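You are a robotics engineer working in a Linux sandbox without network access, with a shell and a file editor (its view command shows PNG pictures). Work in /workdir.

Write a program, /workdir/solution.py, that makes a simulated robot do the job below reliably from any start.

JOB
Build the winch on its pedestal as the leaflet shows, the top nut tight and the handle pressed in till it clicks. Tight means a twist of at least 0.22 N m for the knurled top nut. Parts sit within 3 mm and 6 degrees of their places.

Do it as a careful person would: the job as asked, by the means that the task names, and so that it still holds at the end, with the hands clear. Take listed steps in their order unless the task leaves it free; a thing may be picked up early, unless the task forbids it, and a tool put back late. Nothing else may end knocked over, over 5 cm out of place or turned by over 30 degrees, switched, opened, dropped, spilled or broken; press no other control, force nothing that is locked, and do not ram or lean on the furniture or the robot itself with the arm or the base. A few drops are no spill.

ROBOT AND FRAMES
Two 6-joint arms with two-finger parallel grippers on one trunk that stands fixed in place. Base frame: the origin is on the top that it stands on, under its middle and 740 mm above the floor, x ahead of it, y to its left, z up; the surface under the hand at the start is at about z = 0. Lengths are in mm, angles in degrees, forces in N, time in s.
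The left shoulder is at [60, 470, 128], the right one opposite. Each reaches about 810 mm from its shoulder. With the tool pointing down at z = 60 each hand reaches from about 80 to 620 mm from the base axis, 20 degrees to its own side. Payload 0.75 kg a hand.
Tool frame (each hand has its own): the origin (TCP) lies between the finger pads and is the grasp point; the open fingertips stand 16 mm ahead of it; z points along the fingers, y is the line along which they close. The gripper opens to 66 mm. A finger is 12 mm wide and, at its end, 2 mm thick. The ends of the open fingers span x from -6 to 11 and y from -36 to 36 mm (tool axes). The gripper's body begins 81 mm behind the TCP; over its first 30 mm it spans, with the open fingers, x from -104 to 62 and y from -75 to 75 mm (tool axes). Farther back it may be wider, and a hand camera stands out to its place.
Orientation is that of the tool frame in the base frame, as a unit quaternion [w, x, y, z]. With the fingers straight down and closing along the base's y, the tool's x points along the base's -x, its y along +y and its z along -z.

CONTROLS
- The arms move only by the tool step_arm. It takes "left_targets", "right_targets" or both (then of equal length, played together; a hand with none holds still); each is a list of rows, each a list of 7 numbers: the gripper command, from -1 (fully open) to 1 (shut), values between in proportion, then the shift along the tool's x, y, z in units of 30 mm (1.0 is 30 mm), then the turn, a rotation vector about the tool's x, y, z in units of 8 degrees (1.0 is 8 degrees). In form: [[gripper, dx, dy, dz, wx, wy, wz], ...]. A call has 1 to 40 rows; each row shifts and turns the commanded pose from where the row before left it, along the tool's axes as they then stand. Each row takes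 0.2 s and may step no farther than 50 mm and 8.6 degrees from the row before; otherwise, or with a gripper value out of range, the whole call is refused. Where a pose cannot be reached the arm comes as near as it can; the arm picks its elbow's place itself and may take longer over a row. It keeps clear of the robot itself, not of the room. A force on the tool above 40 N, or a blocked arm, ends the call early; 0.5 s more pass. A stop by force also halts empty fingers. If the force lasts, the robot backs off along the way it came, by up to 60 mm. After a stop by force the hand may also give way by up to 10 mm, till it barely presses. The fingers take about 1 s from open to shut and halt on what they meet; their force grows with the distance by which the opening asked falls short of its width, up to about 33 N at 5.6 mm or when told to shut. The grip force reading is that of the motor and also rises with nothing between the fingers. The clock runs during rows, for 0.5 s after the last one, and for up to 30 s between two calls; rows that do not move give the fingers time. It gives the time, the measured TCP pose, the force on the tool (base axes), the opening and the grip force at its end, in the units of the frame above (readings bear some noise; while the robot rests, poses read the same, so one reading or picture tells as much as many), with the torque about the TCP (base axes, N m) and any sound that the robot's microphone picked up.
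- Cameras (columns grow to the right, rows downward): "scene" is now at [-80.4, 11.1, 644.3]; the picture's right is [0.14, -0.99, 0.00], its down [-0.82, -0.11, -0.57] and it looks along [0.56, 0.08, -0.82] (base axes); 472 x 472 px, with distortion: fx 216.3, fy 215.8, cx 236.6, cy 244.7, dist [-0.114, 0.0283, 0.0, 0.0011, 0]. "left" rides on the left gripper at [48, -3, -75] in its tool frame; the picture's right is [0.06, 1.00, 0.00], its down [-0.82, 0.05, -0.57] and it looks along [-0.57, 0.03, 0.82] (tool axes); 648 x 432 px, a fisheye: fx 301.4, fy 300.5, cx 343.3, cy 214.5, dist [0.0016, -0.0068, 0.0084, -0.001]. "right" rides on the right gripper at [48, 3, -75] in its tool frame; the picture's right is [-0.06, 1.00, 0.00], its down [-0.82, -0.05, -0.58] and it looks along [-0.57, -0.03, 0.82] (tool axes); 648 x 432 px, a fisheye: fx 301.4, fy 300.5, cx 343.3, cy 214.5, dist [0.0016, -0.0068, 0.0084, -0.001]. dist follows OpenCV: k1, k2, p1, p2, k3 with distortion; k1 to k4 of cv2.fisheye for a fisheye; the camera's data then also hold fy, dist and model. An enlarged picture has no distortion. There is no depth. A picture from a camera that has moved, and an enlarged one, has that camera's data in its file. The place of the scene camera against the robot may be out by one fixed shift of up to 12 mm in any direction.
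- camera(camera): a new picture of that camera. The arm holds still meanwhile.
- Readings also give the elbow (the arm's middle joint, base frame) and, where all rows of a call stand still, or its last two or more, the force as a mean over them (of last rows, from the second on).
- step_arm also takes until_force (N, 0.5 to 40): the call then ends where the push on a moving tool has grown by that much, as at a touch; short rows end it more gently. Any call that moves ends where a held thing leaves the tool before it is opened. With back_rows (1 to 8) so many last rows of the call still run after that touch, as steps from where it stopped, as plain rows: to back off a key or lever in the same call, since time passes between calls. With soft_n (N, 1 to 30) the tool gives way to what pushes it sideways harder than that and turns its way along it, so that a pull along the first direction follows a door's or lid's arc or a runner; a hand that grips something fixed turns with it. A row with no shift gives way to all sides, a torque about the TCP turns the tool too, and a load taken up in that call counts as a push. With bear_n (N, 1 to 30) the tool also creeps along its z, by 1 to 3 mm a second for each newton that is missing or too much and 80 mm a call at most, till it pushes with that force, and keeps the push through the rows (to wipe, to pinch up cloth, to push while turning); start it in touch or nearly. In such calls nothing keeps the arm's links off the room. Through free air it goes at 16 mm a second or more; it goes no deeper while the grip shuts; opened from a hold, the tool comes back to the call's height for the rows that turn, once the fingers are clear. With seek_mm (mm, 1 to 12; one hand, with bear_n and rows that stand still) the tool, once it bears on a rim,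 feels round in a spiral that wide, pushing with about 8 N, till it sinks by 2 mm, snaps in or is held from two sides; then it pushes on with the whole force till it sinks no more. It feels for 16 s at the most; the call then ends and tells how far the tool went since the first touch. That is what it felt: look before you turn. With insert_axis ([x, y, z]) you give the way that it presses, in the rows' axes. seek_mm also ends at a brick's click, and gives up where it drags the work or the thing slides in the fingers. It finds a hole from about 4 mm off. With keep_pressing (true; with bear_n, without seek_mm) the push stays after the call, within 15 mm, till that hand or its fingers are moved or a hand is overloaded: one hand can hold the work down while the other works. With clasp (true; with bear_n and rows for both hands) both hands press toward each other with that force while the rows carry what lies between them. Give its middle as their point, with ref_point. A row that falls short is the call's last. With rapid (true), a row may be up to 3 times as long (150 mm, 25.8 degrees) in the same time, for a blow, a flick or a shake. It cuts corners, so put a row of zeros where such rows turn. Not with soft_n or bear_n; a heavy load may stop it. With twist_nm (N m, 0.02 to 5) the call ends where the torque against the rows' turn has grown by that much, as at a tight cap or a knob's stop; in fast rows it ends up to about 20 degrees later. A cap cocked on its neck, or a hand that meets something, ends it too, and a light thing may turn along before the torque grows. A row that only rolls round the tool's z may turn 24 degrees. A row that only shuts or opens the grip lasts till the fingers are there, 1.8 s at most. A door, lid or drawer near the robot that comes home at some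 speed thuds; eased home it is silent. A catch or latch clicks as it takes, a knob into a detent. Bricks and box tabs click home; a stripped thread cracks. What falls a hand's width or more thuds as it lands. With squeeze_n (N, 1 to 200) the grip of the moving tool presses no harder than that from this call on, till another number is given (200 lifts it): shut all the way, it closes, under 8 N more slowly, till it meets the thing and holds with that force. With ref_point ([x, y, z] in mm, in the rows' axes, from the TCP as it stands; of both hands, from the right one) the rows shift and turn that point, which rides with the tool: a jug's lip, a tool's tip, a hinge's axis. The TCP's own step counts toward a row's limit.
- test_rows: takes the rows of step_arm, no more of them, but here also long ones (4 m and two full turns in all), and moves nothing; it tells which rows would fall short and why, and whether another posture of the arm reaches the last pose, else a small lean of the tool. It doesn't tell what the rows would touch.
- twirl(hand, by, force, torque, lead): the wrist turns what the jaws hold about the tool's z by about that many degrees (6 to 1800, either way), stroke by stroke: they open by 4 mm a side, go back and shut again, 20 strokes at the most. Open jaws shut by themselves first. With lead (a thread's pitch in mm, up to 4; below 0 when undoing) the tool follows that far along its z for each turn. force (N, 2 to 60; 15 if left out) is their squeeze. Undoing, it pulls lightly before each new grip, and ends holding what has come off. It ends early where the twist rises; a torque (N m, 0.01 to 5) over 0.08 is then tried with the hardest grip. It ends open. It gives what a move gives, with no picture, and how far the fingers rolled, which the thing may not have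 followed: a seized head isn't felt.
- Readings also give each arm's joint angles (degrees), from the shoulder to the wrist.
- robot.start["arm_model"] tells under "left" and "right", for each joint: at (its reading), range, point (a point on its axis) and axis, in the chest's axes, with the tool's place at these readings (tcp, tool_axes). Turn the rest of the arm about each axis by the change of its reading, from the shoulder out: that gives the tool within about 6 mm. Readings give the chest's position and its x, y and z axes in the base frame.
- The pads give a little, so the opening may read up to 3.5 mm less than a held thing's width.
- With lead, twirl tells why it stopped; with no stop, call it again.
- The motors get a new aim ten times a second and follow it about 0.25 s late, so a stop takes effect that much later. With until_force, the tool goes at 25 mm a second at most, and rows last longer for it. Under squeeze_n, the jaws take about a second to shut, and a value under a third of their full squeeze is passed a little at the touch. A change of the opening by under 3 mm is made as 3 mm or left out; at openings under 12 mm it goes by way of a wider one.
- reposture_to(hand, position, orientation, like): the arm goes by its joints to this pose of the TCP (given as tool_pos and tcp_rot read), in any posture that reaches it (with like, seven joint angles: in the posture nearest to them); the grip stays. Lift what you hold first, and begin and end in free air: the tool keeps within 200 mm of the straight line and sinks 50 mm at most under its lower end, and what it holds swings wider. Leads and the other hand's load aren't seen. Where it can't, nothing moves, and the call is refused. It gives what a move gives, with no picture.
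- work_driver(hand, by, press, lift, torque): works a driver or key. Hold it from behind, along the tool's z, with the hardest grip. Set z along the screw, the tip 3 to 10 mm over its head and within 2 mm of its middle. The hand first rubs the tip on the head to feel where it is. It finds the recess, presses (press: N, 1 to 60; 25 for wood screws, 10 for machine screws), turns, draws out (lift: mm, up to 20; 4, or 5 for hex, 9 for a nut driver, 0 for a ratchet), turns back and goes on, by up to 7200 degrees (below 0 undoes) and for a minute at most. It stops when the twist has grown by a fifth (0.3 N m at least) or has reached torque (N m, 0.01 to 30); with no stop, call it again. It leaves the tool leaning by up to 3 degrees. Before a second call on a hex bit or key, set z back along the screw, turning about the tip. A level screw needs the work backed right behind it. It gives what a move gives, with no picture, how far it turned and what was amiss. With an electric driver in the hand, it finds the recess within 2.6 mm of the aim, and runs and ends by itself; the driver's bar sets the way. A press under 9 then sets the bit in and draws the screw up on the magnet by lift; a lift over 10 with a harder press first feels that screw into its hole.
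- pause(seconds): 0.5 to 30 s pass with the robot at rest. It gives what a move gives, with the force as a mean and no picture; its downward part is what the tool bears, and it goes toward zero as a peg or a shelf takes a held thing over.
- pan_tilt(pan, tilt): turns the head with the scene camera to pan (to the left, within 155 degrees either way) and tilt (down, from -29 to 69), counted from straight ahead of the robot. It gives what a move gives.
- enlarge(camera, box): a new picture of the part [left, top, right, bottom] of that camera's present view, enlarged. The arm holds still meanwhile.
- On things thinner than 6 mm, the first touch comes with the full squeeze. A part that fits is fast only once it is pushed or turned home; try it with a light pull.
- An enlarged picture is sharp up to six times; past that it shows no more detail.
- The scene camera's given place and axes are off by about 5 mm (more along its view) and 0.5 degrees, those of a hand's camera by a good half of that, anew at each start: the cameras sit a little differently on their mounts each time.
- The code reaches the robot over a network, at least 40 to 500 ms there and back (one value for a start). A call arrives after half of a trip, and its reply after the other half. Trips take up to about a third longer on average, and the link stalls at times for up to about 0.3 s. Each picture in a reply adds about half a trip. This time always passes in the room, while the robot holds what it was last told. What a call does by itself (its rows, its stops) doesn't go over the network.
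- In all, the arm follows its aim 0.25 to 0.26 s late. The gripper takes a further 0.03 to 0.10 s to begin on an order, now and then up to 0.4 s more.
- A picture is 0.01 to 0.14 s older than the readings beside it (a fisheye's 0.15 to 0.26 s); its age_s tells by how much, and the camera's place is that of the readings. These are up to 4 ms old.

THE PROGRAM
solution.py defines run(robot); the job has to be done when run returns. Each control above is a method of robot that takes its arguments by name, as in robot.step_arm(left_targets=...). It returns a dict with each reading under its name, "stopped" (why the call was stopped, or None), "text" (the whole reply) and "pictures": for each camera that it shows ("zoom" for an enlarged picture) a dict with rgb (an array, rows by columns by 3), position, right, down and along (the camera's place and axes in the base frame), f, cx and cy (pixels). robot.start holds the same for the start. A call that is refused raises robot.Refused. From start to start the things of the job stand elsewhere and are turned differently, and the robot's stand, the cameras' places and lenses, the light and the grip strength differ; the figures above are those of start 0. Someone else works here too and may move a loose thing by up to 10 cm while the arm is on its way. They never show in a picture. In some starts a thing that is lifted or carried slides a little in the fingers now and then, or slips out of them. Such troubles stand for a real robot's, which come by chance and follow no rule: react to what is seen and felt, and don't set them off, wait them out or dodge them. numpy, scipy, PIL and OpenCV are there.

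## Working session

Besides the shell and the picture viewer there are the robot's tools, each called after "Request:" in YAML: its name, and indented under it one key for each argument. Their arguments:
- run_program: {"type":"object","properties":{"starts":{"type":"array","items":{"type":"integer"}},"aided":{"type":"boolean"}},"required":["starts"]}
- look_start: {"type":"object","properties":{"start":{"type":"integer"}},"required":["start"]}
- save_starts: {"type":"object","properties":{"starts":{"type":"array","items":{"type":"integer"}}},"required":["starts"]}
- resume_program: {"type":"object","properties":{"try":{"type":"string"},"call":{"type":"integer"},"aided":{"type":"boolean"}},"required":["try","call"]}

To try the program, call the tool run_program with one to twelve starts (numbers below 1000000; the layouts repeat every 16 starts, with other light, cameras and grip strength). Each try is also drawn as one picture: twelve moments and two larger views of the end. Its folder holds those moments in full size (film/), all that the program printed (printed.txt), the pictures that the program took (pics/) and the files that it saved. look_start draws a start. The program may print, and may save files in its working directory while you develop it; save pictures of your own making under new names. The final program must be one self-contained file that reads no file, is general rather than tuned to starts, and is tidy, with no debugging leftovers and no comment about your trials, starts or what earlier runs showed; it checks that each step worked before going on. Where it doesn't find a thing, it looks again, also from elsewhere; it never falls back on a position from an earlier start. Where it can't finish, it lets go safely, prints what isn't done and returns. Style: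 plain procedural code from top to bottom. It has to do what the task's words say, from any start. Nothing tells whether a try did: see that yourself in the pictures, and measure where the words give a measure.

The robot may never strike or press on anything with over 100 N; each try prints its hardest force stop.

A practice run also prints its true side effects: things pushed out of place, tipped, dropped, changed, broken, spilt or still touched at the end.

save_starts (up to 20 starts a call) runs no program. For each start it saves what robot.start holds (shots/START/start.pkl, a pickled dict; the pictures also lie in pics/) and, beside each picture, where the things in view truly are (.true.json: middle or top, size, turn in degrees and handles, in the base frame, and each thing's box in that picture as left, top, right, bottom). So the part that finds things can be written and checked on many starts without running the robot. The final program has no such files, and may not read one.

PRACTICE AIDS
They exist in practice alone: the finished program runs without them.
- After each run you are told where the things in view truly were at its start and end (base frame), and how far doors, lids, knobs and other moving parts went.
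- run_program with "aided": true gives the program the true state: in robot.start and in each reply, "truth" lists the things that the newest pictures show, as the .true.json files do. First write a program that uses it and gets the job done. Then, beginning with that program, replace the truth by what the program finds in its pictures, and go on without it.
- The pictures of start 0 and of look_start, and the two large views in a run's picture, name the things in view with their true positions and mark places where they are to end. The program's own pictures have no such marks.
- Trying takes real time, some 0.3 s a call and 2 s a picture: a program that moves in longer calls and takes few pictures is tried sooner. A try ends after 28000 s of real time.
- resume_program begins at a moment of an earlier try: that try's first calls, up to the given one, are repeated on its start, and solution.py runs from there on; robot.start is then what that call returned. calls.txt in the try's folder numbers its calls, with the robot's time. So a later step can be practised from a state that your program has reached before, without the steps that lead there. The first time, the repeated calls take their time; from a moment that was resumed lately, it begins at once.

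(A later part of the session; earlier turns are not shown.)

```bash
cd /workdir && cat src/50_calibrate.py src/55_pedestal.py src/60_parts.py
```

```text
# ---------------------------------------------------------------- learning where the hands truly are

def finger_mask(picture):
    """The pixels that the camera's own fingers may cover."""
    mask = np.zeros(picture['rgb'].shape[:2], np.uint8)
    if picture['camera'] in ARM:
        arm = ARM[picture['camera']]
        for side in (-1, 1):
            corners = [(x, side * (picture['width'] / 2 + y), z) for x, y, z in
                       ((-1.9, 0, 16), (8.1, 0, 16), (8.1, 1.5, 16), (-24, 6, -45), (22, 6, -45), (22, 26, -45), (-24, 26, -45),
                        (19, 4, -66), (19, 26, -66))]
            points = np.array([np.linspace(a, b, 8) for a, b in itertools.combinations(corners, 2)]).reshape(-1, 3)
            spots = np.clip(project(picture, carry(inv(arm['eye']), points)), -5000, 5000)
            cv2.fillConvexPoly(mask, cv2.convexHull(spots.astype(np.int32)), 1)
        size = 3 + 2 * int(picture['f'] * arm['eye_doubt'] / 100)
        mask = cv2.dilate(mask, np.ones((size, size), np.uint8))
    return mask


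def pedestal_edges(eye, picture=None):
    plate = np.array([(79.6, 84.6, 19.2), (-79.6, 84.6, 19.2), (-79.6, -84.6, 19.2), (79.6, -84.6, 19.2)])
    edges = [segment(a, b, 20) for a, b in zip(plate, np.roll(plate, -1, 0)) if (eye - (a + b) / 2)[:2] @ (a + b)[:2] < 0]
    edges += [circle(3.45, 20.5, (x, y), 14) for x in (-67, 67) for y in (-72, 72)]
    edges += [circle(3.45, 25, 52 * about(2, a)[:2, 0], 14) for a in (0, -40, 140, 180)]
    edges += [circle(61.9, 24.4, count=50), flanks((15, 85), (15, 165), eye, 14), flanks((18, 28), (18, 47), eye, 3)]
    edges += [circle(radius, 37.6, boss, 13) for boss in BOSSES for radius in (9, 5.14)]
    if eye[2] > POST_TOP + 30:
        edges += [circle(13.73, POST_TOP, count=20), circle(9.65, POST_TOP, count=20), circle(8.39, 181.5, count=20)]
    edges = np.vstack(edges)
    return edges[~behind(edges, eye, 14.4, 20, 175) & ~behind(edges, eye, 17.5, 20, 49)]


def viewing_poses(h, target, width, distances, elevations, rolls=24, azimuths=18):
    """Reachable and clear joint readings from which a hand's camera looks at a point."""
    d, e, a, r = (v.ravel() for v in np.meshgrid(distances, elevations, np.arange(azimuths) * 360 / azimuths,
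                                                 np.arange(rolls) * 360 / rolls))
    cameras = shift(*target) @ about(2, a) @ about(1, -90 - e) @ about(2, r) @ shift(0, 0, -d) @ about(0, -8)
    q = joints_for(h, cameras @ inv(ARM[h]['eye']))
    q = q[joint_room(q) > 6]
    q = q[np.linspace(0, len(q) - 1, min(len(q), 400)).astype(int)]
    return q[clearance(h, q, width, all_obstacles(), ARM[h]['load']) > 30]


def sight_pedestal(h):
    """Finds the pedestal in a new picture and improves the arm's model by it."""
    arm = ARM[h]
    seen = inv(camera_pose(h, arm['q'])) @ JOB['pedestal']
    edges = pedestal_edges(inv(seen)[:3, 3])
    effect = slopes(lambda e: gap(seen, inv(camera_pose(h, arm['q'], e)) @ JOB['pedestal'], (0, 0, 50)), arm['errors'])[1]
    doubt = np.sqrt(np.diag(effect @ inv(arm['knowledge']) @ effect.T))
    angle = (2.2 * norm(doubt[:2]) + 3) / norm(seen[:3, 3])
    picture = snap(h, carry(seen, edges[:, :3]), 8 + 300 * angle)
    seen = inv(picture['pose']) @ JOB['pedestal']
    middle = carry(seen, edges[:, :3].mean(0))
    rolls = np.linspace(-1, 1, 1 + 2 * int(doubt[5] + 0.5)) * 2 * doubt[5] * (doubt[5] >= 0.5)
    guesses = [pose(np.r_[0, 0, 0, middle / norm(middle) * roll]) @ seen for roll in rolls]
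    index, slide = slide_to_match(picture, guesses, edges, min(angle * picture['f'], 150))
    axis = np.cross(middle, middle + np.r_[slide * middle[2] / picture['f'], 0]) / (middle @ middle)
    seen = pose(np.r_[0, 0, 0, np.degrees(axis)]) @ guesses[index]
    x, share, count, told = fit_edges([picture], pedestal_edges, lambda x, _: nudged(seen, x, (0, 0, 50)), np.zeros(6),
                                      [15] * 3 + [3] * 3, (12, 8, 5, 4, 3))
    note('sight', h, doubt, slide, x, share, count, 'firm', DBG['firm'])  #D
    note_fit(picture, nudged(seen, x, (0, 0, 50)), pedestal_edges)  #D
    if share < 0.5 or count < 150:
        return False
    spread = 9 * inv(told + 1e-3 * np.eye(6)) + np.diag([0.15, 0.15, 0.3, 0.1, 0.1, 0.1]) ** 2
    arm['sightings'].append((picture['q'], nudged(seen, x, (0, 0, 50)), np.linalg.cholesky(inv(spread)).T))
    fit_arm(h)
    return True


def fit_arm(h):
    """The errors of an arm's readings that best explain all its sightings of the pedestal."""
    arm = ARM[h]
    q, seen, weight = (np.array(v) for v in zip(*arm['sightings']))

    def misses(errors):
        expected = inv(camera_pose(h, q, errors)) @ JOB['pedestal']
        turned = Rotation.from_matrix((expected @ inv(seen))[:, :3, :3]).as_rotvec(degrees=True)
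        off = np.c_[carry(expected, (0, 0, 50)) - carry(seen, (0, 0, 50)), turned]
        return np.r_[np.einsum('nij,nj->ni', weight, off).ravel(), errors / ERROR_SPREAD]
    result = least_squares(misses, arm['errors'], loss='soft_l1', f_scale=2.0)
    arm['errors'], arm['knowledge'] = result.x, result.jac.T @ result.jac + 0.2 * np.diag(ERROR_SPREAD ** -2.0)
    note('arm', h, result.x, np.sqrt(np.mean(result.fun ** 2)))  #D


def calibrate(h):
    """The joint readings are degrees off. Pictures of the pedestal from the most telling postures show by how much."""
    arm = ARM[h]
    centre = carry(JOB['pedestal'], (0, 0, 60))
    options = viewing_poses(h, centre, 66, (240, 310, 400), (35, 50, 65, 80), 12, 12)
    effects = []
    for q in options:
        seen = inv(camera_pose(h, q)) @ JOB['pedestal']
        effect = slopes(lambda e: gap(seen, inv(camera_pose(h, q, e)) @ JOB['pedestal'], (0, 0, 50)), arm['errors'])[1]
        effects.append(effect / np.array([0.3, 0.3, 0.7, 0.25, 0.25, 0.15])[:, None])
    effects = np.array(effects)
    worth = np.zeros(len(options))
    for attempt in range(20):
        if len(arm['sightings']) >= 11:
            return
        gain = np.linalg.slogdet(np.eye(6) + effects @ inv(arm['knowledge']) @ effects.transpose(0, 2, 1))[1]
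        best = (gain * (1 - abs(options - arm['q']).max(1) / 700) + worth).argmax()
        worth[best] = -1e3
        travel(h, options[best])
        sight_pedestal(h)
    if len(arm['sightings']) < 7:
        raise Trouble('the %s camera does not see the pedestal well' % h)


def finger_edges(eye, picture):
    half = picture['width'] / 2
    return np.vstack([segment((a[0], s * (half + a[1]), a[2]), (b[0], s * (half + b[1]), b[2]), count)[1:last]
                      for s in (-1, 1) for a, b, count, last in (((8.1, -0.1, 16), (-1.9, -0.1, 15.9), 14, 13),
                                                                 ((-1.9, -0.1, 15.9), (-18.35, 4.5, -30), 30, 20),
                                                                 ((8.1, 1.5, 16), (15.75, 16, -20), 24, 14))])


def sight_fingers(h):
    """The hand's pose in its camera's frame, from pictures of the fingers at three openings, and how well that fits."""
    seen, pictures = inv(ARM[h]['mount']), []
    for width in (14, 40, 66):
        set_fingers(h, width)
        picture = snap(h, carry(seen, [(0, width / 2 + 12, 20), (0, -width / 2 - 12, 20), (10, 0, -10)]), 20)
        pictures.append(dict(picture, fingers=np.zeros(picture['rgb'].shape[:2], np.uint8)))
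    picture, guesses = pictures[1], shift(*np.outer(seen[:3, 3], np.linspace(-0.15, 0.15, 31))) @ seen
    index, slide = slide_to_match(picture, guesses, finger_edges(None, picture), 0.12 * picture['f'])
    seen = shift(*slide * guesses[index, 2, 3] / picture['f'], 0) @ guesses[index]
    x, share, _, _ = fit_edges(pictures, finger_edges, lambda x, _: nudged(seen, x), np.zeros(6), [4] * 3 + [0.15] * 3,
                               (20, 14, 9, 6, 4, 3))
    note('fingers', h, six_of(ARM[h]['mount'] @ nudged(seen, x)), share, 'firm', DBG['firm'])  #D
    for picture in pictures: note_fit(picture, nudged(seen, x), finger_edges)  #D
    return nudged(seen, x), share


def find_fingers(h):
    """Finds the camera's seat on the hand, against other backgrounds if need be."""
    sightings = [sight_fingers(h)]
    while sightings[-1][1] < 0.7 and len(sightings) < 5:
        options = viewing_poses(h, JOB['pedestal'][:3, 3], 66, (380,), (70,))
        travel(h, options[len(sightings) * len(options) // 5])
        sightings.append(sight_fingers(h))
    seen, share = max(sightings, key=lambda sighting: sighting[1])
    if share < 0.5:
        raise Trouble('the %s camera does not see its fingers well' % h)
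    ARM[h].update(eye=inv(seen), eye_doubt=0.8)


def wake_up(robot):
    JOB.clear()
    JOB.update(robot=robot, lens=robot.start['pictures'], fixtures=[], furniture={}, unknown=[], tried=[], clicked=False,
               things=[dict(kind=step['kind'], state='lost', pose=np.eye(4)) for step in STEPS])
    JOB['not there'] = []
    for h in HANDS:
        ARM[h] = dict(errors=np.zeros(15), knowledge=np.diag(ERROR_SPREAD ** -2.0), sightings=[], grip=-1.0,
                      thing=None, load=None, weight=0, bias=np.zeros(6), adrift=True, eye_doubt=7)
    take_readings(robot.start)
    for h, arm in ARM.items():
        arm['mount'] = arm['eye'] = inv(arm['tool']) @ given_pose(JOB['lens'][h])
        arm['aim'] = arm['q'] + droop(h, arm['q'])[0]


# ---------------------------------------------------------------- finding the pedestal

def top_view(picture, image, xs, ys, z):
    """An image of a picture as seen straight from above on the level z, with rows along x and columns along y."""
    points = np.dstack(np.broadcast_arrays(xs[:, None], ys[None], z))
    return sample(image, pixels(picture, points.reshape(-1, 3)).reshape(len(xs), len(ys), 2))


def find_pedestal():
    """Looks for an orange patch on the mat that has the pedestal's edges."""
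    xs, ys = np.arange(0, 800, 5.0), np.arange(-600, 600, 5.0)
    for pan, tilt in HEAD_POSES:
        JOB['robot'].pan_tilt(pan=pan, tilt=tilt)
        whole = JOB['lens']['scene'] = snap('scene')
        orange = np.float32(top_view(whole, tones(whole), xs, ys, 20)[..., 1] > 0.15)
        patch = 2 * cv2.blur(orange, (29, 29)) - 3 * cv2.blur(orange, (57, 57))
        for attempt in range(3):
            i, j = np.unravel_index(patch.argmax(), patch.shape)
            patch[max(i - 20, 0):i + 20, max(j - 20, 0):j + 20] = -9
            guess = inv(whole['pose']) @ shift(xs[i], ys[j], 0)
            picture = snap('scene', carry(guess, np.vstack([circle(135, 20), circle(40, POST_TOP)])[:, :3]), 0)
            guess = inv(picture['pose']) @ shift(xs[i], ys[j], 0)
            guesses = guess @ about(2, np.arange(-90, 90, 2.5))
            edges = pedestal_edges(inv(guess)[:3, 3])
            index, slide = slide_to_match(picture, guesses, edges, 35 * picture['f'] / guess[2, 3])
            seen = shift(*slide * guess[2, 3] / picture['f'], 0) @ guesses[index]
            x, share, count, _ = fit_edges([picture], pedestal_edges, lambda x, _: nudged(seen, x), np.zeros(6),
                                           [10] * 3 + [1] * 3, (10, 7, 5, 4, 3))
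            note_fit(picture, nudged(seen, x), pedestal_edges, '%.2f' % share)  #D
            found = picture['pose'] @ nudged(seen, x)
            note('pedestal', xs[i], ys[j], slide, six_of(found), share, count, 'firm', DBG['firm'])  #D
            if share > 0.5 and lean_of(found) < 4 and abs(found[2, 3]) < 35:
                JOB['pedestal'] = shift(*found[:2, 3], 0) @ about(2, wrap(2 * heading(found[:, 0])) / 2)
                JOB['base'] = dict(kind='pedestal', pose=JOB['pedestal'], state='built')
                JOB['fixtures'] = pedestal_blocks()
                return
    raise Trouble('the pedestal is not to be seen')


# ---------------------------------------------------------------- the parts' shapes

def height_of(kind):
    return max(z for _, z in KINDS[kind]['section'])


def radius_of(kind):
    return max(r for r, _ in KINDS[kind]['section'])


def grip_point(kind):
    return np.array((BALANCE, 0, 21 + 0.08 * BALANCE) if kind == 'handle' else (0, 0, height_of(kind)), float)


def like_turns(kind, step=15):
    """The turns after which a part looks the same."""
    return np.arange(0, 360, KINDS[kind].get('alike') or step)


def toppled(kind, at):
    return kind != 'handle' and lean_of(at) > 45


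def upturned(kind):
    return shift(0, 0, height_of(kind)) @ about(0, 180)


def both_sides(half):
    return np.array(half + [(x, -y) for x, y in half[::-1]], float)


def carry_edges(m, edges):
    return np.c_[carry(m, edges[:, :3]), edges[:, 3:6] @ m[:3, :3].T]


def hidden_by(kind, points, eye):
    """Which points the body of a part hides from the eye, all in the part's frame."""
    shape = KINDS[kind]
    if 'body' not in shape:
        body = np.zeros((2000, 700), np.uint8)
        cut = shape['section'] + [(0, 0)] * (shape['section'][0][0] == 0)
        cut += [(cut[-1][0] - 3, 0), (cut[-1][0] - 8, cut[0][1] - 4)] * (kind in ('drum', 'deep jaw'))
        cv2.fillPoly(body, [np.round(np.array(cut) * 10 + (0, 10)).astype(np.int32)], 1)
        shape['body'] = cv2.erode(body, np.ones((3, 3), np.uint8))
    ray = eye - points[:, :3]
    nearby = np.geomspace(0.4, 130, 30) / norm(ray, axis=1, keepdims=True)
    crossing = (np.linspace(0.5, height_of(kind) - 0.5, 12) - points[:, 2:3]) / (ray[:, 2:] + 1e-9)
    steps = points[:, None, :3] + np.clip(np.hstack([nearby, crossing]), nearby[:, :1], 1)[..., None] * ray[:, None]
    return shape['body'][np.clip(steps[..., 2] * 10 + 10.5, 0, 1999).astype(int),
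                         np.clip(norm(steps[..., :2], axis=2) * 10 + 0.5, 0, 699).astype(int)].any(1)


def pocket_edges(pockets, z):
    return [carry_edges(shift(x, y, z) @ about(2, turn), polygon(both_sides(rim), 0))
            for x, y, turn in pockets for rim in POCKET_RIMS]


def part_edges(kind, eye):
    """The edges of a part that can be seen from the eye, in the part's frame."""
    section = KINDS[kind]['section']
    if kind == 'pawl' and eye[2] < 0.5 * norm(eye[:2]):
        corners = both_sides(PAWL_SIDE)
        across = corners @ (eye[1], -eye[0])
        ends = corners[[across.argmin(), across.argmax()]]
        return np.vstack([segment((*end, 1), (*end, 13), 14) for end in ends]
                         + [segment((*ends[0], z), (*ends[1], z), 16) for z in (0, 14)])
    if kind == 'pawl':
        return np.vstack([polygon(both_sides(PAWL_TOP), 14, 0.7), polygon(both_sides(PAWL_SIDE), 13.3, 2.5)])
    if kind == 'gear':
        tooth = np.array([(12.7, -1.8, 0), (16, -0.72, 0), (16, 0.72, 0), (12.7, 1.8, 0)])
        outline = carry(about(2, np.arange(16) * 22.5), tooth).reshape(-1, 3)[:, :2]
        return np.vstack([polygon(outline, 12, 2), circle(4.25, 12)])
    edges = [circle(r, z, count=int(max(40, 1.5 * r)) if z > 1 else 20) for r, z in section if r > 0]
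    edges += [flanks(low, high, eye, int(2 + (high[1] - low[1]) / 3)) for high, low in zip(section, section[1:])
              if high[1] - low[1] > 8 + 0.5 * abs(high[0] - low[0])]
    if kind == 'knob':
        edges = edges[:2] + edges[4:]
    if kind == 'pedestal':
        edges += pocket_edges(BASE_POCKETS, POCKET_TOP) + [circle(r, BOSS_TOP, boss, 30) for boss in BOSSES for r in (9, 5.14)]
        edges += [circle(3.45, 25, 52 * about(2, a)[:2, 0], 20) for a in (0, -40, 140, 180)]
    if kind == 'drum':
        edges += pocket_edges(DRUM_POCKETS, 99)
    if kind == 'feeder':
        edges += [segment((24, s * 8, 4), (49, s * 5.3, 4), 14) for s in (-1, 1)] + [segment((56.5, -5, 8), (56.5, 5, 8), 6)]
    if kind == 'handle':
        edges.append(carry_edges(shift(KNOB, 0, 0), part_edges('knob', eye - (KNOB, 0, 0))))
        bar = np.vstack([segment(*[(x, side * half, levels[k]) for x, half, *levels in BAR], 40)
                         for side in (-1, 1) for k in (0, 1)])
        facing = (eye - bar[:, :3] - np.outer(eye[0] - bar[:, 0], (0, 0, 0.08)))[:, 1:] * np.repeat(
            [(-1, -1), (-1, 1), (1, -1), (1, 1)], 40, axis=0)
        edges.append(bar[(facing > 0).any(1) & ~hidden_by('knob', bar[:, :3] - (KNOB, 0, 0), eye - (KNOB, 0, 0))])
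    edges = np.vstack(edges)
    return edges[~hidden_by(kind, edges, eye)]


def visible_edges(thing, at, eye):
    """Those edges of a thing at this pose that no other part hides; the eye is in the thing's frame."""
    edges = part_edges(thing['kind'], eye)
    for other in [JOB['base']] + JOB['things']:
        if other is not thing and other['state'] != 'lost':
            place = inv(pose_of(other)) @ at
            if len(edges) and norm(place[:2, 3]) < 200:
                edges = edges[~hidden_by(other['kind'], carry(place, edges[:, :3]), carry(place, eye))]
    return edges


def pose_of(thing):
    return hand_pose(thing['hand']) @ ARM[thing['hand']]['holds'] if thing['state'] == 'held' else thing['pose']


def part_blocks(kind, at):
    """A part as obstacles."""
    x, y, z = at[:3, 3]
    turn = heading(at[:, 0])
    if kind == 'handle':
        balls = part_balls(kind)
        return [block(x, y, r, z + r) for (x, y, z), r in zip(carry(at, balls[:, :3]), balls[:, 3])]
    if toppled(kind, at):
        middle = carry(at, (0, 0, height_of(kind) / 2))
        return [block(*middle[:2], radius_of(kind), middle[2] + radius_of(kind), heading(at[:, 2]), height_of(kind) / 2)]
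    if kind == 'pawl':
        return [block(x, y, 4, z + 14, turn, 4.5)]
    section = KINDS[kind]['section']
    blocks = [block(x, y, r, z + top) for r, top in section
              if not any(r1 >= r and top1 >= top and (r1, top1) != (r, top) for r1, top1 in section)]
    if kind == 'drum':
        blocks += [block(*carry(at, (px, py, 0))[:2], 6.7, z + 99, turn, 4.5) for px, py, _ in DRUM_POCKETS]
    if kind == 'feeder':
        blocks.append(block(*carry(at, (38, 0, 0))[:2], 7, z + 9, turn, 13))
    return blocks


def part_balls(kind):
    """Balls that stand for a part in the hand."""
    if kind == 'handle':
        bar = [(x, 0, 21 + 0.08 * x, 10) for x in range(20, KNOB, 12)]
        return np.array([(0, 0, 8, 8), (0, 0, 17, 15)] + bar + [(KNOB, 0, z, 15) for z in range(47, 110, 12)], float)
    balls = [(*point[:3], 0) for r, z in KINDS[kind]['section'] for point in circle(r, z, count=4 + int(r / 2))]
    balls += [(0, 0, z, 8) for z in range(8, height_of(kind) - 20, 12)]
    return np.array(balls + [(x, 0, 4, 5) for x in (30, 42, 53)] * (kind == 'feeder'), float)


def known_blocks(without=None):
    furniture = [[*carry(at, (*b[:2], 0))[:2], heading(at[:, 0]), *b[3:]] for kind, at in JOB['furniture'].items()
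                 for b in FURNITURE[kind]]
    parts = [b for thing in JOB['things'] if thing is not without and thing['state'] in ('loose', 'built')
             for b in part_blocks(thing['kind'], thing['pose'])]
    bases = [block(*SHOULDER[h][:2] + ARM[h]['errors'][6:8], 112, 200) for h in HANDS]
    mast = np.array(MAST, float)
    mast[:, :2] += np.mean([ARM[h]['errors'][6:8] for h in HANDS], 0)
    return JOB['fixtures'] + furniture + parts + bases + mast.tolist()


def all_obstacles(without=None):
    return known_blocks(without) + JOB['unknown']


def pedestal_blocks():
    at = JOB['pedestal']
    x, y, turn = *at[:2, 3], heading(at[:, 0])
    return ([block(x, y, 3, 20, turn, 77, 82), block(x, y, 62, 25), block(x, y, 18, 50), block(x, y, 15, POST_TOP)]
            + [block(*carry(at, (*boss, 0))[:2], 9, 37.6) for boss in BOSSES]
            + [block(*carry(at, (px, py, 0))[:2], 6.7, 37.5, turn + pt, 4.5) for px, py, pt in BASE_POCKETS])


# ---------------------------------------------------------------- measuring a part

def picture_of(h, thing, margin=12):
    """An enlarged picture of a thing where it is thought to be."""
    r, top = radius_of(thing['kind']) + margin, height_of(thing['kind'])
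    outline = np.vstack([circle(r, z, count=12) for z in (top + margin / 2, -margin / 2)])
    if thing['kind'] == 'handle':
        outline = np.vstack([outline] + [circle(r, z, (KNOB, 0), 6) for z in (30, 125)])
    if thing['kind'] == 'feeder':
        outline = np.vstack([outline, circle(margin, 5, (55, 0), 6)])
    return snap(h, carry(inv(camera_pose(h, ARM[h]['q'])) @ pose_of(thing), outline[:, :3]), 0)


def measure(pictures, thing, spread, search=0, variants=np.eye(4)[None], pivot=None, within=999):
    """A thing's pose from pictures, and the share of its edges that were met. spread is how far it may be from where
    it is thought to be, along and about its own axes; search (mm) and variants of its pose widen the first look.
    Only edges within so far of its axis count."""
    pivot = grip_point(thing['kind']) if pivot is None else pivot
    spread = np.array(spread, float)
    start = guess = pose_of(thing)

    def changed(x):
        return start @ shift(*pivot) @ pose(x) @ shift(*-np.array(pivot))

    def edges_from(eye, picture=None):
        edges = visible_edges(thing, start, eye)
        return edges[norm(edges[:, :2], axis=1) < within]
    guesses, slides, effects = guess @ variants, [], []
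    for picture in pictures if search else ():
        view = inv(picture['pose'])
        edges = edges_from(carry(inv(guess), picture['pose'][:3, 3]))
        shown = edges[uncovered(picture, pixels(picture, carry(guess, edges[:, :3])))]
        if len(shown) < 20:
            return guess, 0
        middle = shown[:, :3].mean(0)
        index, slide = slide_to_match(picture, view @ guesses, shown if len(variants) == 1 else edges,
                                      search * picture['f'] / carry(view @ guess, middle)[2])
        start, guesses = guesses[index], guesses[index:index + 1]
        slides.append(slide)
        effects.append(slopes(lambda x: pixels(picture, carry(changed(x * spread), middle)), np.zeros(6))[1])
    if search:
        effect = np.vstack(effects)
        start = changed(spread * np.linalg.solve(effect.T @ effect + np.eye(6), effect.T @ np.concatenate(slides)))
    x, share, count, told = fit_edges(pictures, edges_from, lambda x, p: inv(p['pose']) @ changed(x), np.zeros(6),
                                      spread / 4, (9, 6, 4, 3, 3))
    for p in pictures: note_fit(p, inv(p['pose']) @ changed(x), edges_from, '%s %.2f' % (thing['kind'], share))  #D
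    note('measure', thing['kind'], gap(guess, changed(x), pivot), share, count, 'firm', DBG['firm'], sys._getframe(1).f_code.co_name, sys._getframe(2).f_code.co_name, sys._getframe(3).f_code.co_name)  #D
    return changed(x), share * (count >= 20)


def refined(pictures, thing, search):
    """The pose of a resting part that may be so far from where it is thought to be, and the share of its edges met."""
    alike = KINDS[thing['kind']].get('alike', 0)
    swing = min(alike / 2, 180 if search > 5 else 12)
    spread = [search, search, 3, 0.01, 0.01, 8 if alike else 0.01]
    variants = about(2, np.linspace(-swing, swing, 1 + 2 * int(swing / 3)))
    if thing['kind'] == 'handle' and thing['state'] == 'built':
        variants, spread = about(2, np.arange(-25, 25.1, 0.7)), [3, 3, 3, 2, 2, 2]
    elif thing['kind'] == 'handle' or lean_of(thing['pose']) > 3:
        variants, spread = about(2, [0]), [search, search, search, 4, 4, 4]
    best, random, middle = measure(pictures, thing, spread, search, variants), np.random.default_rng(0), shift(KNOB / 2, 0, 30)
    for size in np.linspace(1, 0.2, 24) if thing['kind'] == 'handle' and search > 6 else ():
        guess = best[0] @ middle @ pose(size * random.normal(0, (4, 4, 4, 12, 3, 3))) @ inv(middle)
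        best = max(best, measure(pictures, thing, spread, 5, inv(thing['pose']) @ guess[None]), key=lambda fit: fit[1])
    return best
```

```bash
cd /workdir && cat src/65_survey.py
```

```text
# ---------------------------------------------------------------- surveying the top

def overview(h, point):
    """A picture of the top round a point as if a hand's camera looked straight down, put together from enlarged ones."""
    at = camera_pose(h, ARM[h]['q'])
    xs, ys = (np.arange(v + VIEW_REACH, v - VIEW_REACH, -1 / MAP_SCALE) for v in point[:2])
    total, weights = np.zeros((len(xs), len(ys), 3), np.float32), np.zeros((len(xs), len(ys), 1), np.float32)
    for rows, columns in itertools.product((slice(len(xs) // 2 + 20), slice(len(xs) // 2 - 20, None)), repeat=2):
        picture = snap(h, carry(inv(at), [(xs[rows][i], ys[columns][j], 0) for i in (0, -1) for j in (0, -1)]), 0)
        free = np.uint8(uncovered(picture, np.dstack(np.meshgrid(*map(np.arange, picture['rgb'].shape[1::-1]))), 1))
        layers = np.dstack([picture['rgb'], np.minimum(cv2.distanceTransform(free, cv2.DIST_L1, 3), 30)]).astype(np.float32)
        layers = top_view(picture, layers, xs[rows], ys[columns], 0)
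        total[rows, columns] += layers[..., :3] * layers[..., 3:]
        weights[rows, columns] += layers[..., 3:]
    x, y, z = at[:3, 3]
    return dict(rgb=np.uint8(total / np.maximum(weights, 1e-6) + 0.5), fingers=np.uint8(weights[..., 0] < 1), camera=h,
                pose=shift(x, y, z) @ about(2, -90) @ about(0, 180), f=z * MAP_SCALE,
                cx=(ys[0] - y) * MAP_SCALE, cy=(xs[0] - x) * MAP_SCALE)


def tour(lookouts):
    """Overviews of the top round some points, each by the nearer hand."""
    views = []
    for x, y in lookouts:
        h = 'left' if y > 0 else 'right'
        try:
            park(OTHER[h])
            face(h, np.array([x, y, 0]), (460,), (85, 75, 65, 55))
        except Trouble:
            continue
        views.append(overview(h, (x, y)))
    return views


def colour_map(view, colour):
    """How much each pixel of an overview looks like a colour, from 0 to 255."""
    if colour not in view:
        level = tones(dict(view))
        mat = (view['fingers'] == 0) & (level[..., 1] < -0.08)
        usual = np.median(level[mat], 0) if mat.any() else np.zeros(3, np.float32)
        mat = np.float32(mat & (norm((level - usual)[..., 1:], axis=2) < 0.1))[..., None]
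        level -= (cv2.blur(level * mat, (91, 91)) + 1e-3 * usual) / (cv2.blur(mat, (91, 91))[..., None] + 1e-3)
        for name, (mean, spread) in COLOURS.items():
            unlike = 1 - np.exp(-0.5 * (((level - np.float32(mean)) / np.float32(spread)) ** 2).sum(2))
            view[name] = np.uint8(255 * (unlike if name == 'not mat' else 1 - unlike ** 2))
    return view[colour]


def cropped(view, points):
    """The part of an overview round some points."""
    spots = pixels(view, points)
    (left, top), (right, bottom) = np.clip([spots.min(0) - 50, spots.max(0) + 50], 0, None).astype(int)
    return dict(view, rgb=view['rgb'][top:bottom, left:right], fingers=view['fingers'][top:bottom, left:right],
                cx=view['cx'] - left, cy=view['cy'] - top)


def outline_of(kind, grow):
    """The outline of a piece of furniture, grown by so much, as pairs of points at its foot and top."""
    if kind == 'leaflet':
        points = carry(about(1, -63), polygon(both_sides([(-grow, 210 + grow), (99, 210 + grow)]), 0, 8)[:, :3])
        return np.stack([points[points[:, 2] < 80]] * 2, 1)
    blocks = np.array(FURNITURE[kind], float)
    halves = blocks[:, 3:5] + 0.85 * blocks[:, 5:6]
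    pairs = np.vstack([np.stack([polygon(b[:2] + (half + grow) * both_sides([(1, 1), (-1, 1)]), z, 10)[:, :3]
                                 for z in (0, b[6])], 1) for b, half in zip(blocks, halves) if half[1] > 5])
    return pairs[((abs(pairs[:, :1, :2] - blocks[:, :2]) - halves).max(2).min(1) > 3) | (grow < 0)]


def pattern_of(kind, lying):
    """Where a thing shows a colour and where it shows none: the colour, a weight, and rows of points of which the least
    coloured counts."""
    if kind in FURNITURE:
        colour = 'white' if kind == 'leaflet' else 'wood'
        return [(colour, 1, outline_of(kind, -3).reshape(-1, 1, 3)), (colour, -1, outline_of(kind, 4))]
    if kind == 'handle':
        knob = np.vstack([circle(10, z, (KNOB, 0), 4) for z in (48, 60, 80, 100, 115)])[:, None, :3]
        bar = np.array([[(x, 0, 21 + 0.08 * x)] for x in range(20, 180, 16)] + [[(x, 0, z)] for x in (-9, 9) for z in (8, 22)])
        beside = np.array([[(x, 18 * s, 21 + 0.08 * x), (x, 0, 21 + 0.08 * x + 16 * s), (x, 0, 21 + 0.08 * x - 16 * s)]
                           for x in (40, 90, 140) for s in (-1, 1)] + [[(-22, 0, 22)] * 3])
        return [('red', 0.6, knob), ('steel', 0.5, bar), ('steel', -0.3, beside),
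                ('red', -0.2, np.array([[(KNOB, 0, 130)], [(KNOB, 0, 30)]]))]
    (colour, *rings), radius, height = PAINT[kind], radius_of(kind), height_of(kind)
    if lying:
        box = both_sides([(1, 1), (-1, 1)])
        inside, outside = (carry(shift(0, 0, height / 2) @ about(0, 90), polygon(box * size, 0, height / 4)[:, :3])
                           for size in ((radius / 2, height / 2 - 2), (radius + 3, height / 2 + 3)))
        return [(colour, 1, inside[:, None]), ('not mat', -1, outside[:, None])]
    if kind == 'pawl':
        inside, outside = (polygon(both_sides(PAWL_TOP) * size, 14, 4)[:, None, :3] for size in ((0.8, 0.5), (1.3, 1.9)))
        return [(colour, 1, inside), ('not mat', -1, outside)]
    inside = [circle(r, z, count=12) for r, z in rings] + [segment((28, 0, 4), (50, 0, 4))] * (kind == 'feeder')
    outside = [circle(radius + 3, z, count=12)[:, :3] for z in (height * (kind == 'pin'), height)]
    return [(colour, 1, np.vstack(inside)[:, None, :3]), ('not mat', -1, np.stack(outside, 1))]


def grounded(kind, poses):
    """Poses raised or lowered till the part just touches the top."""
    balls = part_balls(kind)
    return shift(0, 0, (balls[:, 3] - carry(poses, balls[:, :3])[..., 2]).max(-1)) @ poses


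def ways_to_rest(kind, lying):
    turns = about(2, np.arange(0, 360, 6 if kind in FURNITURE else 15))
    if kind == 'handle':
        rolls, pitches = np.meshgrid(np.arange(-180, 180, 15), np.arange(-15, 16, 7.5))
        return grounded(kind, (turns[:, None, None] @ about(1, pitches) @ about(0, rolls)).reshape(-1, 4, 4))
    if lying:
        return grounded(kind, turns @ about(0, 90))
    return turns if kind in ('pawl', 'feeder', *FURNITURE) else turns[:1]


def colour_match(views, pattern, poses):
    """How well the free parts of some overviews show a thing's pattern at each of these poses."""
    if len(poses) > 2000:
        return np.concatenate([colour_match(views, pattern, half) for half in np.array_split(poses, 2)])
    total = 0
    for colour, weight, points in pattern:
        places = carry(poses, points.reshape(-1, 3))
        value, count = 0.002, 0.01
        for view in views:
            spots = pixels(view, places)
            free = sample(view['free'], spots)
            value, count = value + free * sample(colour_map(view, colour), spots) / 255, count + free
        total = total + weight * (value / count).reshape(len(poses), len(points), -1).min(2).mean(1)
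    return total


def likely_poses(view, others, kind, lying, count):
    """The poses in which a thing's pattern best matches an overview, and some others with it, each with its match."""
    pattern, rests, random = pattern_of(kind, lying), ways_to_rest(kind, lying), np.random.default_rng(0)
    colour, _, points = pattern[0]
    marks = np.vstack([points[::3, 0] for *_, points in pattern])
    freedom = np.array([1, 1, *[0.7 * (kind == 'handle')] * 3, 60 / np.ptp(marks)])
    rows, columns = np.nonzero((colour_map(view, colour) * view['free'])[::3, ::3] > 150)
    if not len(rows):
        return []
    spots = random.integers(len(rows), size=min(3 * len(rows) * len(rests), 20000))
    rests = random.choice(rests, len(spots))
    eye, anchors = view['pose'][:3, 3], carry(rests, random.choice(points, len(spots)))[:, 0]
    rays = np.c_[view['cy'] - 3 * rows[spots], view['cx'] - 3 * columns[spots]] / view['f']
    poses = shift(*(eye[:2] + rays * (eye[2] - anchors[:, 2:]) - anchors[:, :2]).T, 0) @ rests
    poses = poses[np.argsort(-colour_match([view], pattern, poses))[:1000]]
    matches = colour_match([view] + others, pattern, poses)
    poses, found = poses[np.argsort(-matches)[:(matches > 0.2).sum()]], []
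    while len(poses) and len(found) < count:
        best = poses[0]
        for size in (12, 8, 6, 4, 4, 3, 3, 2, 2, 1, 0.5)[6 * (np.ptp(marks) < 150):]:
            x, y, z, *angles = size * freedom[:, None] * random.normal(size=(6, 100)) * (np.arange(100) > 0)
            middle = shift(*carry(best, marks.mean(0)))
            tries = shift(x, y, z) @ middle @ about(0, angles[0]) @ about(1, angles[1]) @ about(2, angles[2]) @ inv(middle) @ best
            matches = colour_match([view] + others, pattern, tries)
            best = tries[matches.argmax()]
        found.append((matches.max(), best))
        for done in (poses[0], best):
            poses = poses[norm(carry(poses, marks.mean(0)) - carry(done, marks.mean(0)), axis=1) > 15]
    return found


def free_pixels(view, blocks):
    """The pixels of an overview that neither the fingers nor these obstacles cover."""
    free = np.zeros_like(view['fingers'])
    cv2.fillConvexPoly(free, pixels(view, WORK_AREA).astype(np.int32), 1)
    free = np.pad((free > view['fingers'])[1:-1, 1:-1], 1).astype(np.uint8)
    for x, y, turn, length, width, radius, top in blocks:
        rim = circle(radius + 2, 0, count=16)[:, :3]
        rim += np.sign(rim) * (length, width, 0)
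        outline = carry(shift(x, y, np.array([0, min(top, 0.8 * view['pose'][2, 3])])) @ about(2, turn), rim)
        cv2.fillConvexPoly(free, cv2.convexHull(pixels(view, outline.reshape(-1, 3)).astype(np.int32)), 0)
    return free


def strange_pixels(view):
    """The free pixels of an overview that show something big which is not the mat."""
    other = np.uint8(colour_map(view, 'not mat') > 180) & view['free']
    return cv2.morphologyEx(other, cv2.MORPH_OPEN, np.ones((int(45 * MAP_SCALE),) * 2, np.uint8))


def missing(kind):
    if kind in FURNITURE:
        return kind not in JOB['furniture']
    return sum(thing['kind'] == kind and thing['state'] == 'lost' for thing in JOB['things'])


def sightings_of(views, kind):
    """Where some overviews may show a thing of a kind, each with its merit: by the colours, for a part by its edges too,
    and more if a second overview agrees."""
    long, guesses, found = kind in ('handle', *FURNITURE), [], []
    for view in views:
        others = [other for other in views if other is not view and long]
        for lying in (False, True)[kind == 'spindle':1 + (kind in ('pin', 'pawl', 'cage', 'spindle'))]:
            guesses += [(*guess, view) for guess in likely_poses(view, others, kind, lying, 1 + missing(kind))]
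    if long:
        return [(match + 0.3 * (kind in FURNITURE), kind, at) for match, at, _ in guesses]
    guesses = sorted(guesses, key=lambda guess: -guess[0])[:8 + 6 * missing(kind)]
    if kind in IN_RACK and 'rack' in JOB['furniture']:
        guesses += [(0.7, JOB['furniture']['rack'] @ shift(0, y, z) @ about(0, roll), view)
                    for y, z, roll in IN_RACK[kind] for view in views]
    for match, at, view in guesses:
        points = carry(at, part_balls(kind)[:, :3])
        if uncovered(view, pixels(view, points)).mean() > 0.7:
            at, share = refined([cropped(view, points)], dict(kind=kind, pose=at, state='loose'), 6)
            note('guess', kind, at[:3, 3], lean_of(at), match, share)  #D
            found.append(((match + share) / 2, at, view))
    agreeing = [[second for second, place, other in found if other is not view and norm((place - at)[:3, 3]) < 10]
                for _, at, view in found]
    return [(0.6 * merit + 0.4 * min(max(seconds + [merit - 0.15]), merit), kind, at)
            for (merit, at, _), seconds in zip(found, agreeing)]


def recognise(views, least):
    """Notes those of the missing things that some overviews show. What is seen best has the first claim to its place."""
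    for group in BIGGEST_FIRST:
        for view in views if any(missing(kind) for kind in group) else ():
            view['free'] = free_pixels(view, known_blocks() * ('handle' not in group))
            if group in BIGGEST_FIRST[-2:]:
                view['free'] &= 1 - cv2.dilate(strange_pixels(view), np.ones((int(30 * MAP_SCALE),) * 2, np.uint8))
        finds, claimed = [find for kind in group if missing(kind) for find in sightings_of(views, kind)], []
        finds = [(merit - 0.15 * sum(kind == name and norm((at - place)[:2, 3]) < 8 for name, place in JOB['not there']), kind, at)
                 for merit, kind, at in finds]
        for merit, kind, at in sorted(finds, key=lambda find: -find[0]):
            if merit > least and kind in FURNITURE:
                JOB['furniture'].setdefault(kind, at)
            elif merit > least and missing(kind):
                middle = carry(at, (0, 0, height_of(kind) / 2))
                if all(norm((middle - other)[:2]) > radius + 8 for other, radius in claimed):
                    note('find', kind, middle, lean_of(at), merit)  #D
                    claimed.append((middle, max(radius_of(kind), 15 * toppled(kind, at))))
                    thing = next(thing for thing in JOB['things'] if thing['kind'] == kind and thing['state'] == 'lost')
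                    thing.update(pose=at, state='loose')
                    thing['merit'] = merit  #D


def strange_blocks(views):
    """Obstacles for the places where every overview that takes them in shows something big and unknown."""
    cells = np.array([(x, y, 0) for x in range(200, 780, 30) for y in range(-560, 700, 30)], float)
    seen = strange = 0
    for view in views:
        view['free'], spots = free_pixels(view, known_blocks()), pixels(view, cells[None])
        seen, strange = seen + sample(view['free'], spots)[0], strange + sample(strange_pixels(view), spots)[0]
    return [block(x, y, 25, 200) for x, y, _ in cells[(seen > 0) & (strange == seen)]]


def unsurveyed(height, far):
    """Obstacles for a top that has not been looked over: what lies on it, and what may stand beyond far."""
    return [block(300, 0, 5, height, 0, 600, 800), block(far + 250, 0, 5, 280, 0, 250, 800)]


def survey(first=()):
    """Looks for the parts that are missing: round some first points, all over the top, then from other places."""
    views = []
    for lookouts, least in [(first, 0.62), (LOOKOUTS, 0.6), (LOOKOUTS + (-70, 90), 0.55), (LOOKOUTS + (60, -90), 0.5)]:
        if len(lookouts) and any(thing['state'] == 'lost' for thing in JOB['things']):
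            views += tour(lookouts)
            recognise(views, least)
            note_views(views)  #D
    return views
```

```bash
cd /workdir && cat src/70_plan.py
```

```text
# ---------------------------------------------------------------- choosing grips

def grip_pose(kind, lean, turn, side=0):
    """The hand's pose in a part's frame: the camera side toward the heading turn, the fingers leaning that way, and
    the middle of as much pad as reaches over the part on the part's axis. The handle's bar may be taken from a side."""
    hand = about(1, -lean) @ about(0, 180)
    if kind == 'drum':
        return shift(0, 0, 59) @ about(2, turn) @ hand @ shift(-3, 0, -7)
    if kind == 'knob':
        return shift(KNOB, 0, 74) @ about(2, turn) @ hand @ shift(-3, 0, -9.5)
    u, v = (w.ravel() for w in np.meshgrid(np.linspace(0, 1, 21), np.linspace(0, 1, 33)))
    pad = np.c_[(1 - u) * (1 - v), u * (1 - v), u * v, (1 - u) * v] @ PAD
    pad = carry(hand, np.insert(pad, 1, 0, axis=1))
    lowest, bite = pad[:, 2].min(), KINDS[kind]['bite']
    middle = np.average(pad[:, 0], weights=(pad[:, 2] < lowest + bite) * (1 - v))
    top = shift(*grip_point(kind))
    if kind == 'handle':
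        top = top @ about(1, -4.5) @ about(0, side) @ shift(0, 0, 6.5)
    return top @ about(2, turn) @ shift(-middle, 0, -bite - lowest) @ hand


def new_grip(kind, at, width, dislike, skews=(0,), draw=None):
    """A grip: the hand's pose on the part, the part's width there, how much less it is liked than the best, and by how
    much the part may lie askew to it, for the shutting fingers to turn. The fingers give so much when they let go, and
    come and go from above, or else along themselves, draw times as far."""
    return dict(grip=at, width=width, opening=min(width + 11 + max(skews) / 6, 66), dislike=dislike, skews=skews,
                give=30 if kind == 'handle' else 10, draw=draw or {'drum': 1.5, 'handle': 1}.get(kind))


def grips_for(kind, leans=None):
    """The grips with which a kind of part is put in."""
    shape = KINDS[kind]
    leans = leans or shape['leans']
    grips = [new_grip(kind, grip_pose(kind, lean, turn, side), BAR_THICKNESS if side else shape['width'],
                      leans.index(lean) * min(0.5, 4 / len(leans)), draw=(kind == 'handle') / np.cos(np.radians(lean)))
             for lean in leans for turn in shape.get('turns', (0,)) for side in ((0, 90, -90) if kind == 'handle' else (0,))]
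    if kind == 'handle':
        hand, knob = hand_balls(shape['width'] + 11), part_balls(kind)[-6:]
        grips = [grip for grip in grips if (cdist(knob[:, :3], carry(grip['grip'], hand[:, :3])) - hand[:, 3]).min() > 25]
    return grips


def grips_to_move(kind):
    """The grips with which a kind of part can be carried to a better place."""
    grips = grips_for(kind, None if kind == 'drum' else ALL_LEANS)
    if kind == 'gear':
        return [dict(grip, skews=(0, -7.5, 7.5)) for grip in grips]
    if kind == 'pawl':
        grips += [new_grip(kind, shift(-3, 0, 0) @ grip_pose(kind, lean, turn), 8, 1 + abs(lean) / 20, (0, -15, 15, -30, 30))
                  for lean in ALL_LEANS for turn in (0, 180)]
    if kind == 'handle':
        grips += [new_grip(kind, grip_pose('knob', lean, side * (90 + askew)), 30, 2)
                  for lean in range(-135, 136, 15) for side in (-1, 1) for askew in (0, -15, 15, -30, 30)]
    return grips


def shunned(h, grip):
    """How much less a grip is liked for having failed at this step."""
    return 6 * sum(h == plan['hand'] and np.allclose(grip['grip'], plan['grip']) for plan in JOB['tried'])


def backed_off(grip, hand, distance):
    """A gripping pose drawn back along the way by which the fingers come and go."""
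    return hand @ shift(0, 0, -distance * grip['draw']) if grip['draw'] else shift(0, 0, distance) @ hand


def lift_for(kind):
    return {'spindle': 55, 'handle': 35}.get(kind, 25)


def ease(h, hands, width, obstacles, theirs=()):
    """How well an arm does at each row of hand poses: by the clearance and the joints' room, or below zero."""
    q = joints_for(h, hands)
    room = np.minimum(joint_room(q), (q[..., 2] - 22) / 2).min(1)
    score = np.full(len(q), -99.0)
    ok = (np.nan_to_num(room, nan=-1) > 2) & (np.ptp(q, axis=1).max(1) < 90)
    if ok.any():
        clear = clearance(h, q[ok].reshape(-1, 6), width, obstacles, tips=4, theirs=theirs).reshape(ok.sum(), -1).min(1)
        score[ok] = np.where(clear > 4, np.minimum(clear, 12) + np.interp(room[ok], (2, 6, 20), (0, 2.5, 5)), clear - 50)
    return score


def less(score, dislike):
    """Scores lowered, yet so that what can be done stays above zero."""
    return np.where(score > 0, np.maximum(score - dislike, 0.1), score)


def best_of(plans):
    return max(filter(None, plans), key=lambda plan: plan['score'], default=None)


def gripping(thing, at, grip):
    """The hand's pose for a grip on a part at this pose, raised a little where the fingers' ends would meet what the
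    part lies on."""
    hands = at @ grip['grip']
    ends = carry(hands, [(x, side * grip['opening'] / 2, z) for x, z in PAD[:2] for side in (-1, 1)])
    apart = distances(np.insert(ends, 3, 0, axis=-1), all_obstacles(thing)).min(-1)
    return shift(0, 0, np.clip(0.8 - apart, 0, 4)) @ hands


def pick_option(h, thing, at, grip):
    """The best way to take a part that lies at this pose with a given grip: the score, and the turn into a like
    pose that the part has to be given in thought."""
    kind = thing['kind']
    turns, skews = (v.ravel() for v in np.meshgrid(like_turns(kind, 10), grip['skews']))
    spins = about(2, turns + skews)
    if toppled(kind, at) and kind in EITHER_WAY_UP:
        spins, skews = np.vstack([spins, upturned(kind) @ spins]), np.tile(skews, 2)
    hands = gripping(thing, at @ spins, grip)
    way = [backed_off(grip, hands, d) for d in (0, 15, 35)] + [shift(0, 0, lift_for(kind)) @ hands]
    score = less(ease(h, np.stack(way, 1), grip['opening'], all_obstacles(thing)), abs(skews) / 12 + 8 * abs(hands[:, 2, 1]))
    return score.max(), spins[score.argmax()]


def built(kind):
    """The topmost part of a kind on the pedestal."""
    return max((thing for thing in [JOB['base']] + JOB['things'] if thing['kind'] == kind and thing['state'] == 'built'),
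               key=lambda thing: thing['pose'][2, 3])


def seat_of(step):
    x, y, z, turn = step['seat']
    return built(step['on'])['pose'] @ shift(x, y, z) @ about(2, turn)


def press_option(h, thing, at, holder_q):
    """The best pose, and its score, in which an arm's shut fingers stand on the head of the handle at this pose
    while the other arm holds its bar."""
    leans, turns = (v.ravel() for v in np.meshgrid((0, 15, -15, 30, -30, 42), np.arange(0, 360, 20)))
    hands = at @ shift(0, 0, height_of('handle')) @ about(2, turns) @ about(1, -leans) @ about(0, 180) @ shift(-3, 0, -16)
    obstacles = all_obstacles(thing) + [b for b in part_blocks('handle', at) if norm(b[:2] - at[:2, 3]) > 40]
    score = ease(h, np.stack([shift(0, 0, z) @ hands for z in (0, 30)], 1), 0, obstacles,
                 arm_balls(OTHER[h], holder_q[None], 20)[0]) - abs(leans) / 8
    return score.max(), hands[score.argmax()]


def place_option(h, thing, step, grip):
    """The best way to put a part in with a given grip: the score, the turn on its seat, and how high to let go."""
    kind = thing['kind']
    obstacles = all_obstacles(thing)
    spins = np.arange(-180, 180, 15) if kind == 'handle' else like_turns(kind)
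    seats = seat_of(step) @ about(2, spins)
    hands = seats @ grip['grip']
    score, release = np.full(len(hands), -99.0), np.zeros(len(hands))
    for height in step['release']:
        todo = np.flatnonzero(score < 0)
        if len(todo):
            way = [shift(0, 0, z) @ hands[todo] for z in np.linspace(height, step['clear'] + 14, 2 + int(step['clear'] / 30))]
            way.append(backed_off(grip, way[0], 30))
            score[todo] = ease(h, np.stack(way, 1), grip['width'] + grip['give'] - 4, obstacles)
            release[todo] = height
    for k in np.flatnonzero(score > 0) if kind == 'handle' else ():
        pressing = press_option(OTHER[h], thing, seats[k], joints_for(h, hands[k]))[0]
        score[k] = max(score[k] + pressing - abs(spins[k]) / 30, 1) if pressing > 0 else -1
    score = less(score, 0.2 * release)
    return score.max(), spins[score.argmax()], release[score.argmax()]


def place_options(thing, step):
    """All the ways in which a hand can put a part in."""
    options = []
    for h, grip in itertools.product(HANDS, grips_for(thing['kind'])):
        score, spin, release = place_option(h, thing, step, grip)
        if score > 0:
            options.append(dict(grip, hand=h, score=score - grip['dislike'] - shunned(h, grip), seat_spin=spin, release=release))
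    return options


def direct_plan(thing, at, places):
    """The best way to take a part from this pose and put it in with one and the same grip."""
    picks = [(place, *pick_option(place['hand'], thing, at, place)) for place in places]
    return best_of(dict(place, thing=thing, score=place['score'] + score, ease=score, spin=spin)
                   for place, score, spin in picks if score > 0)


def takings_of(thing):
    """All the ways in which a hand can take a part from where it lies, the best first."""
    picks = [(h, grip, *pick_option(h, thing, thing['pose'], grip)) for grip in grips_to_move(thing['kind']) for h in HANDS]
    return sorted((dict(grip, thing=thing, hand=h, spin=spin, ease=score, score=score - grip['dislike'] - shunned(h, grip))
                   for h, grip, score, spin in picks if score > 0), key=lambda taking: -taking['score'])


def free_places(thing):
    """Resting poses for a part in the open, those within easy reach of both hands first."""
    kind = thing['kind']
    rests = about(2, np.arange(0, KINDS[kind].get('alike', 1), 45))
    if kind == 'handle':
        rests = np.vstack([rests @ shift(-BALANCE, 0, 16) @ about(0, roll) for roll in (90, -90) if roll * thing['pose'][2, 1] > -45])
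    x, y, way = (v.ravel() for v in np.meshgrid(range(140, 520, 25), range(-300, 480, 25), range(len(rests))))
    poses, balls = shift(x, y, 0) @ rests[way], part_balls(kind)[::2]
    high = np.insert(carry(shift(0, 0, 1e4) @ poses, balls[:, :3]), 3, balls[:, 3], axis=2)
    free = distances(high, [b[:6] + [2e4] for b in all_obstacles(thing)]).min(1)
    merit = np.minimum(free, 70) - 0.25 * np.max([norm(np.c_[x, y] - SHOULDER[h][:2], axis=1) for h in HANDS], 0)
    order, chosen = np.argsort(-merit, kind='stable'), []
    for k in order[free[order] > 12]:
        if len(chosen) < 25 * len(rests) and all(np.hypot(x[k] - x[j], y[k] - y[j]) > 45 or way[k] != way[j] for j in chosen):
            chosen.append(k)
    return poses[chosen]


def relay_plan(thing, places, least):
    """The best way to set a part down in the open, where a hand can take it again and bring it to one of some places,
    if any are given; both times with some least ease."""
    takings, plans = [taking for taking in takings_of(thing) if taking['ease'] > least], []
    for at in free_places(thing) if takings else ():
        onward = direct_plan(thing, at, places) if places else dict(score=0, ease=99)
        for taking in takings if onward and onward['ease'] > least else ():
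            score, spin = pick_option(taking['hand'], thing, at, dict(taking, skews=(0,)))
            if score > 0:
                plans.append(dict(taking, score=2 * taking['score'] + score + onward['score'], relay=at @ spin))
                break
        if len(plans) >= 8:
            break
    return best_of(plans)


def stroke_plan(thing, angle):
    """The grip with which a built part can be turned farthest toward an angle in one stroke, and how far."""
    kind, plans = thing['kind'], []
    spins = np.sign(angle) * np.arange(0, 360, 10)
    wanted = int(np.ceil(min(abs(angle), 130) / 10))
    for h, grip in itertools.product(HANDS, grips_for(kind)[:1 if kind == 'drum' else None]):
        hands = thing['pose'] @ about(2, spins) @ grip['grip']
        score = ease(h, np.stack([hands, backed_off(grip, hands, 30)], 1), grip['opening'], all_obstacles(thing))
        q = joints_for(h, hands)
        score[(abs(q - np.roll(q, 1, 0)).max(1) > 28) | (abs(q[:, 5]) > 160)] = -1
        for start in range(36 if kind in ('drum', 'nut') else 1):
            ahead = np.minimum.accumulate(np.roll(score, -start)[:wanted + 1])
            count = (ahead > 0).sum() - 1
            if count > 0:
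                plans.append(dict(grip, hand=h, score=3 * count + ahead[count] - grip['dislike'] - shunned(h, grip),
                                  spin=about(2, spins[start]), angle=np.sign(angle) * min(abs(angle), 10 * count)))
    if not plans:
        raise Trouble('no way to turn the %s' % kind)
    return best_of(plans)
```

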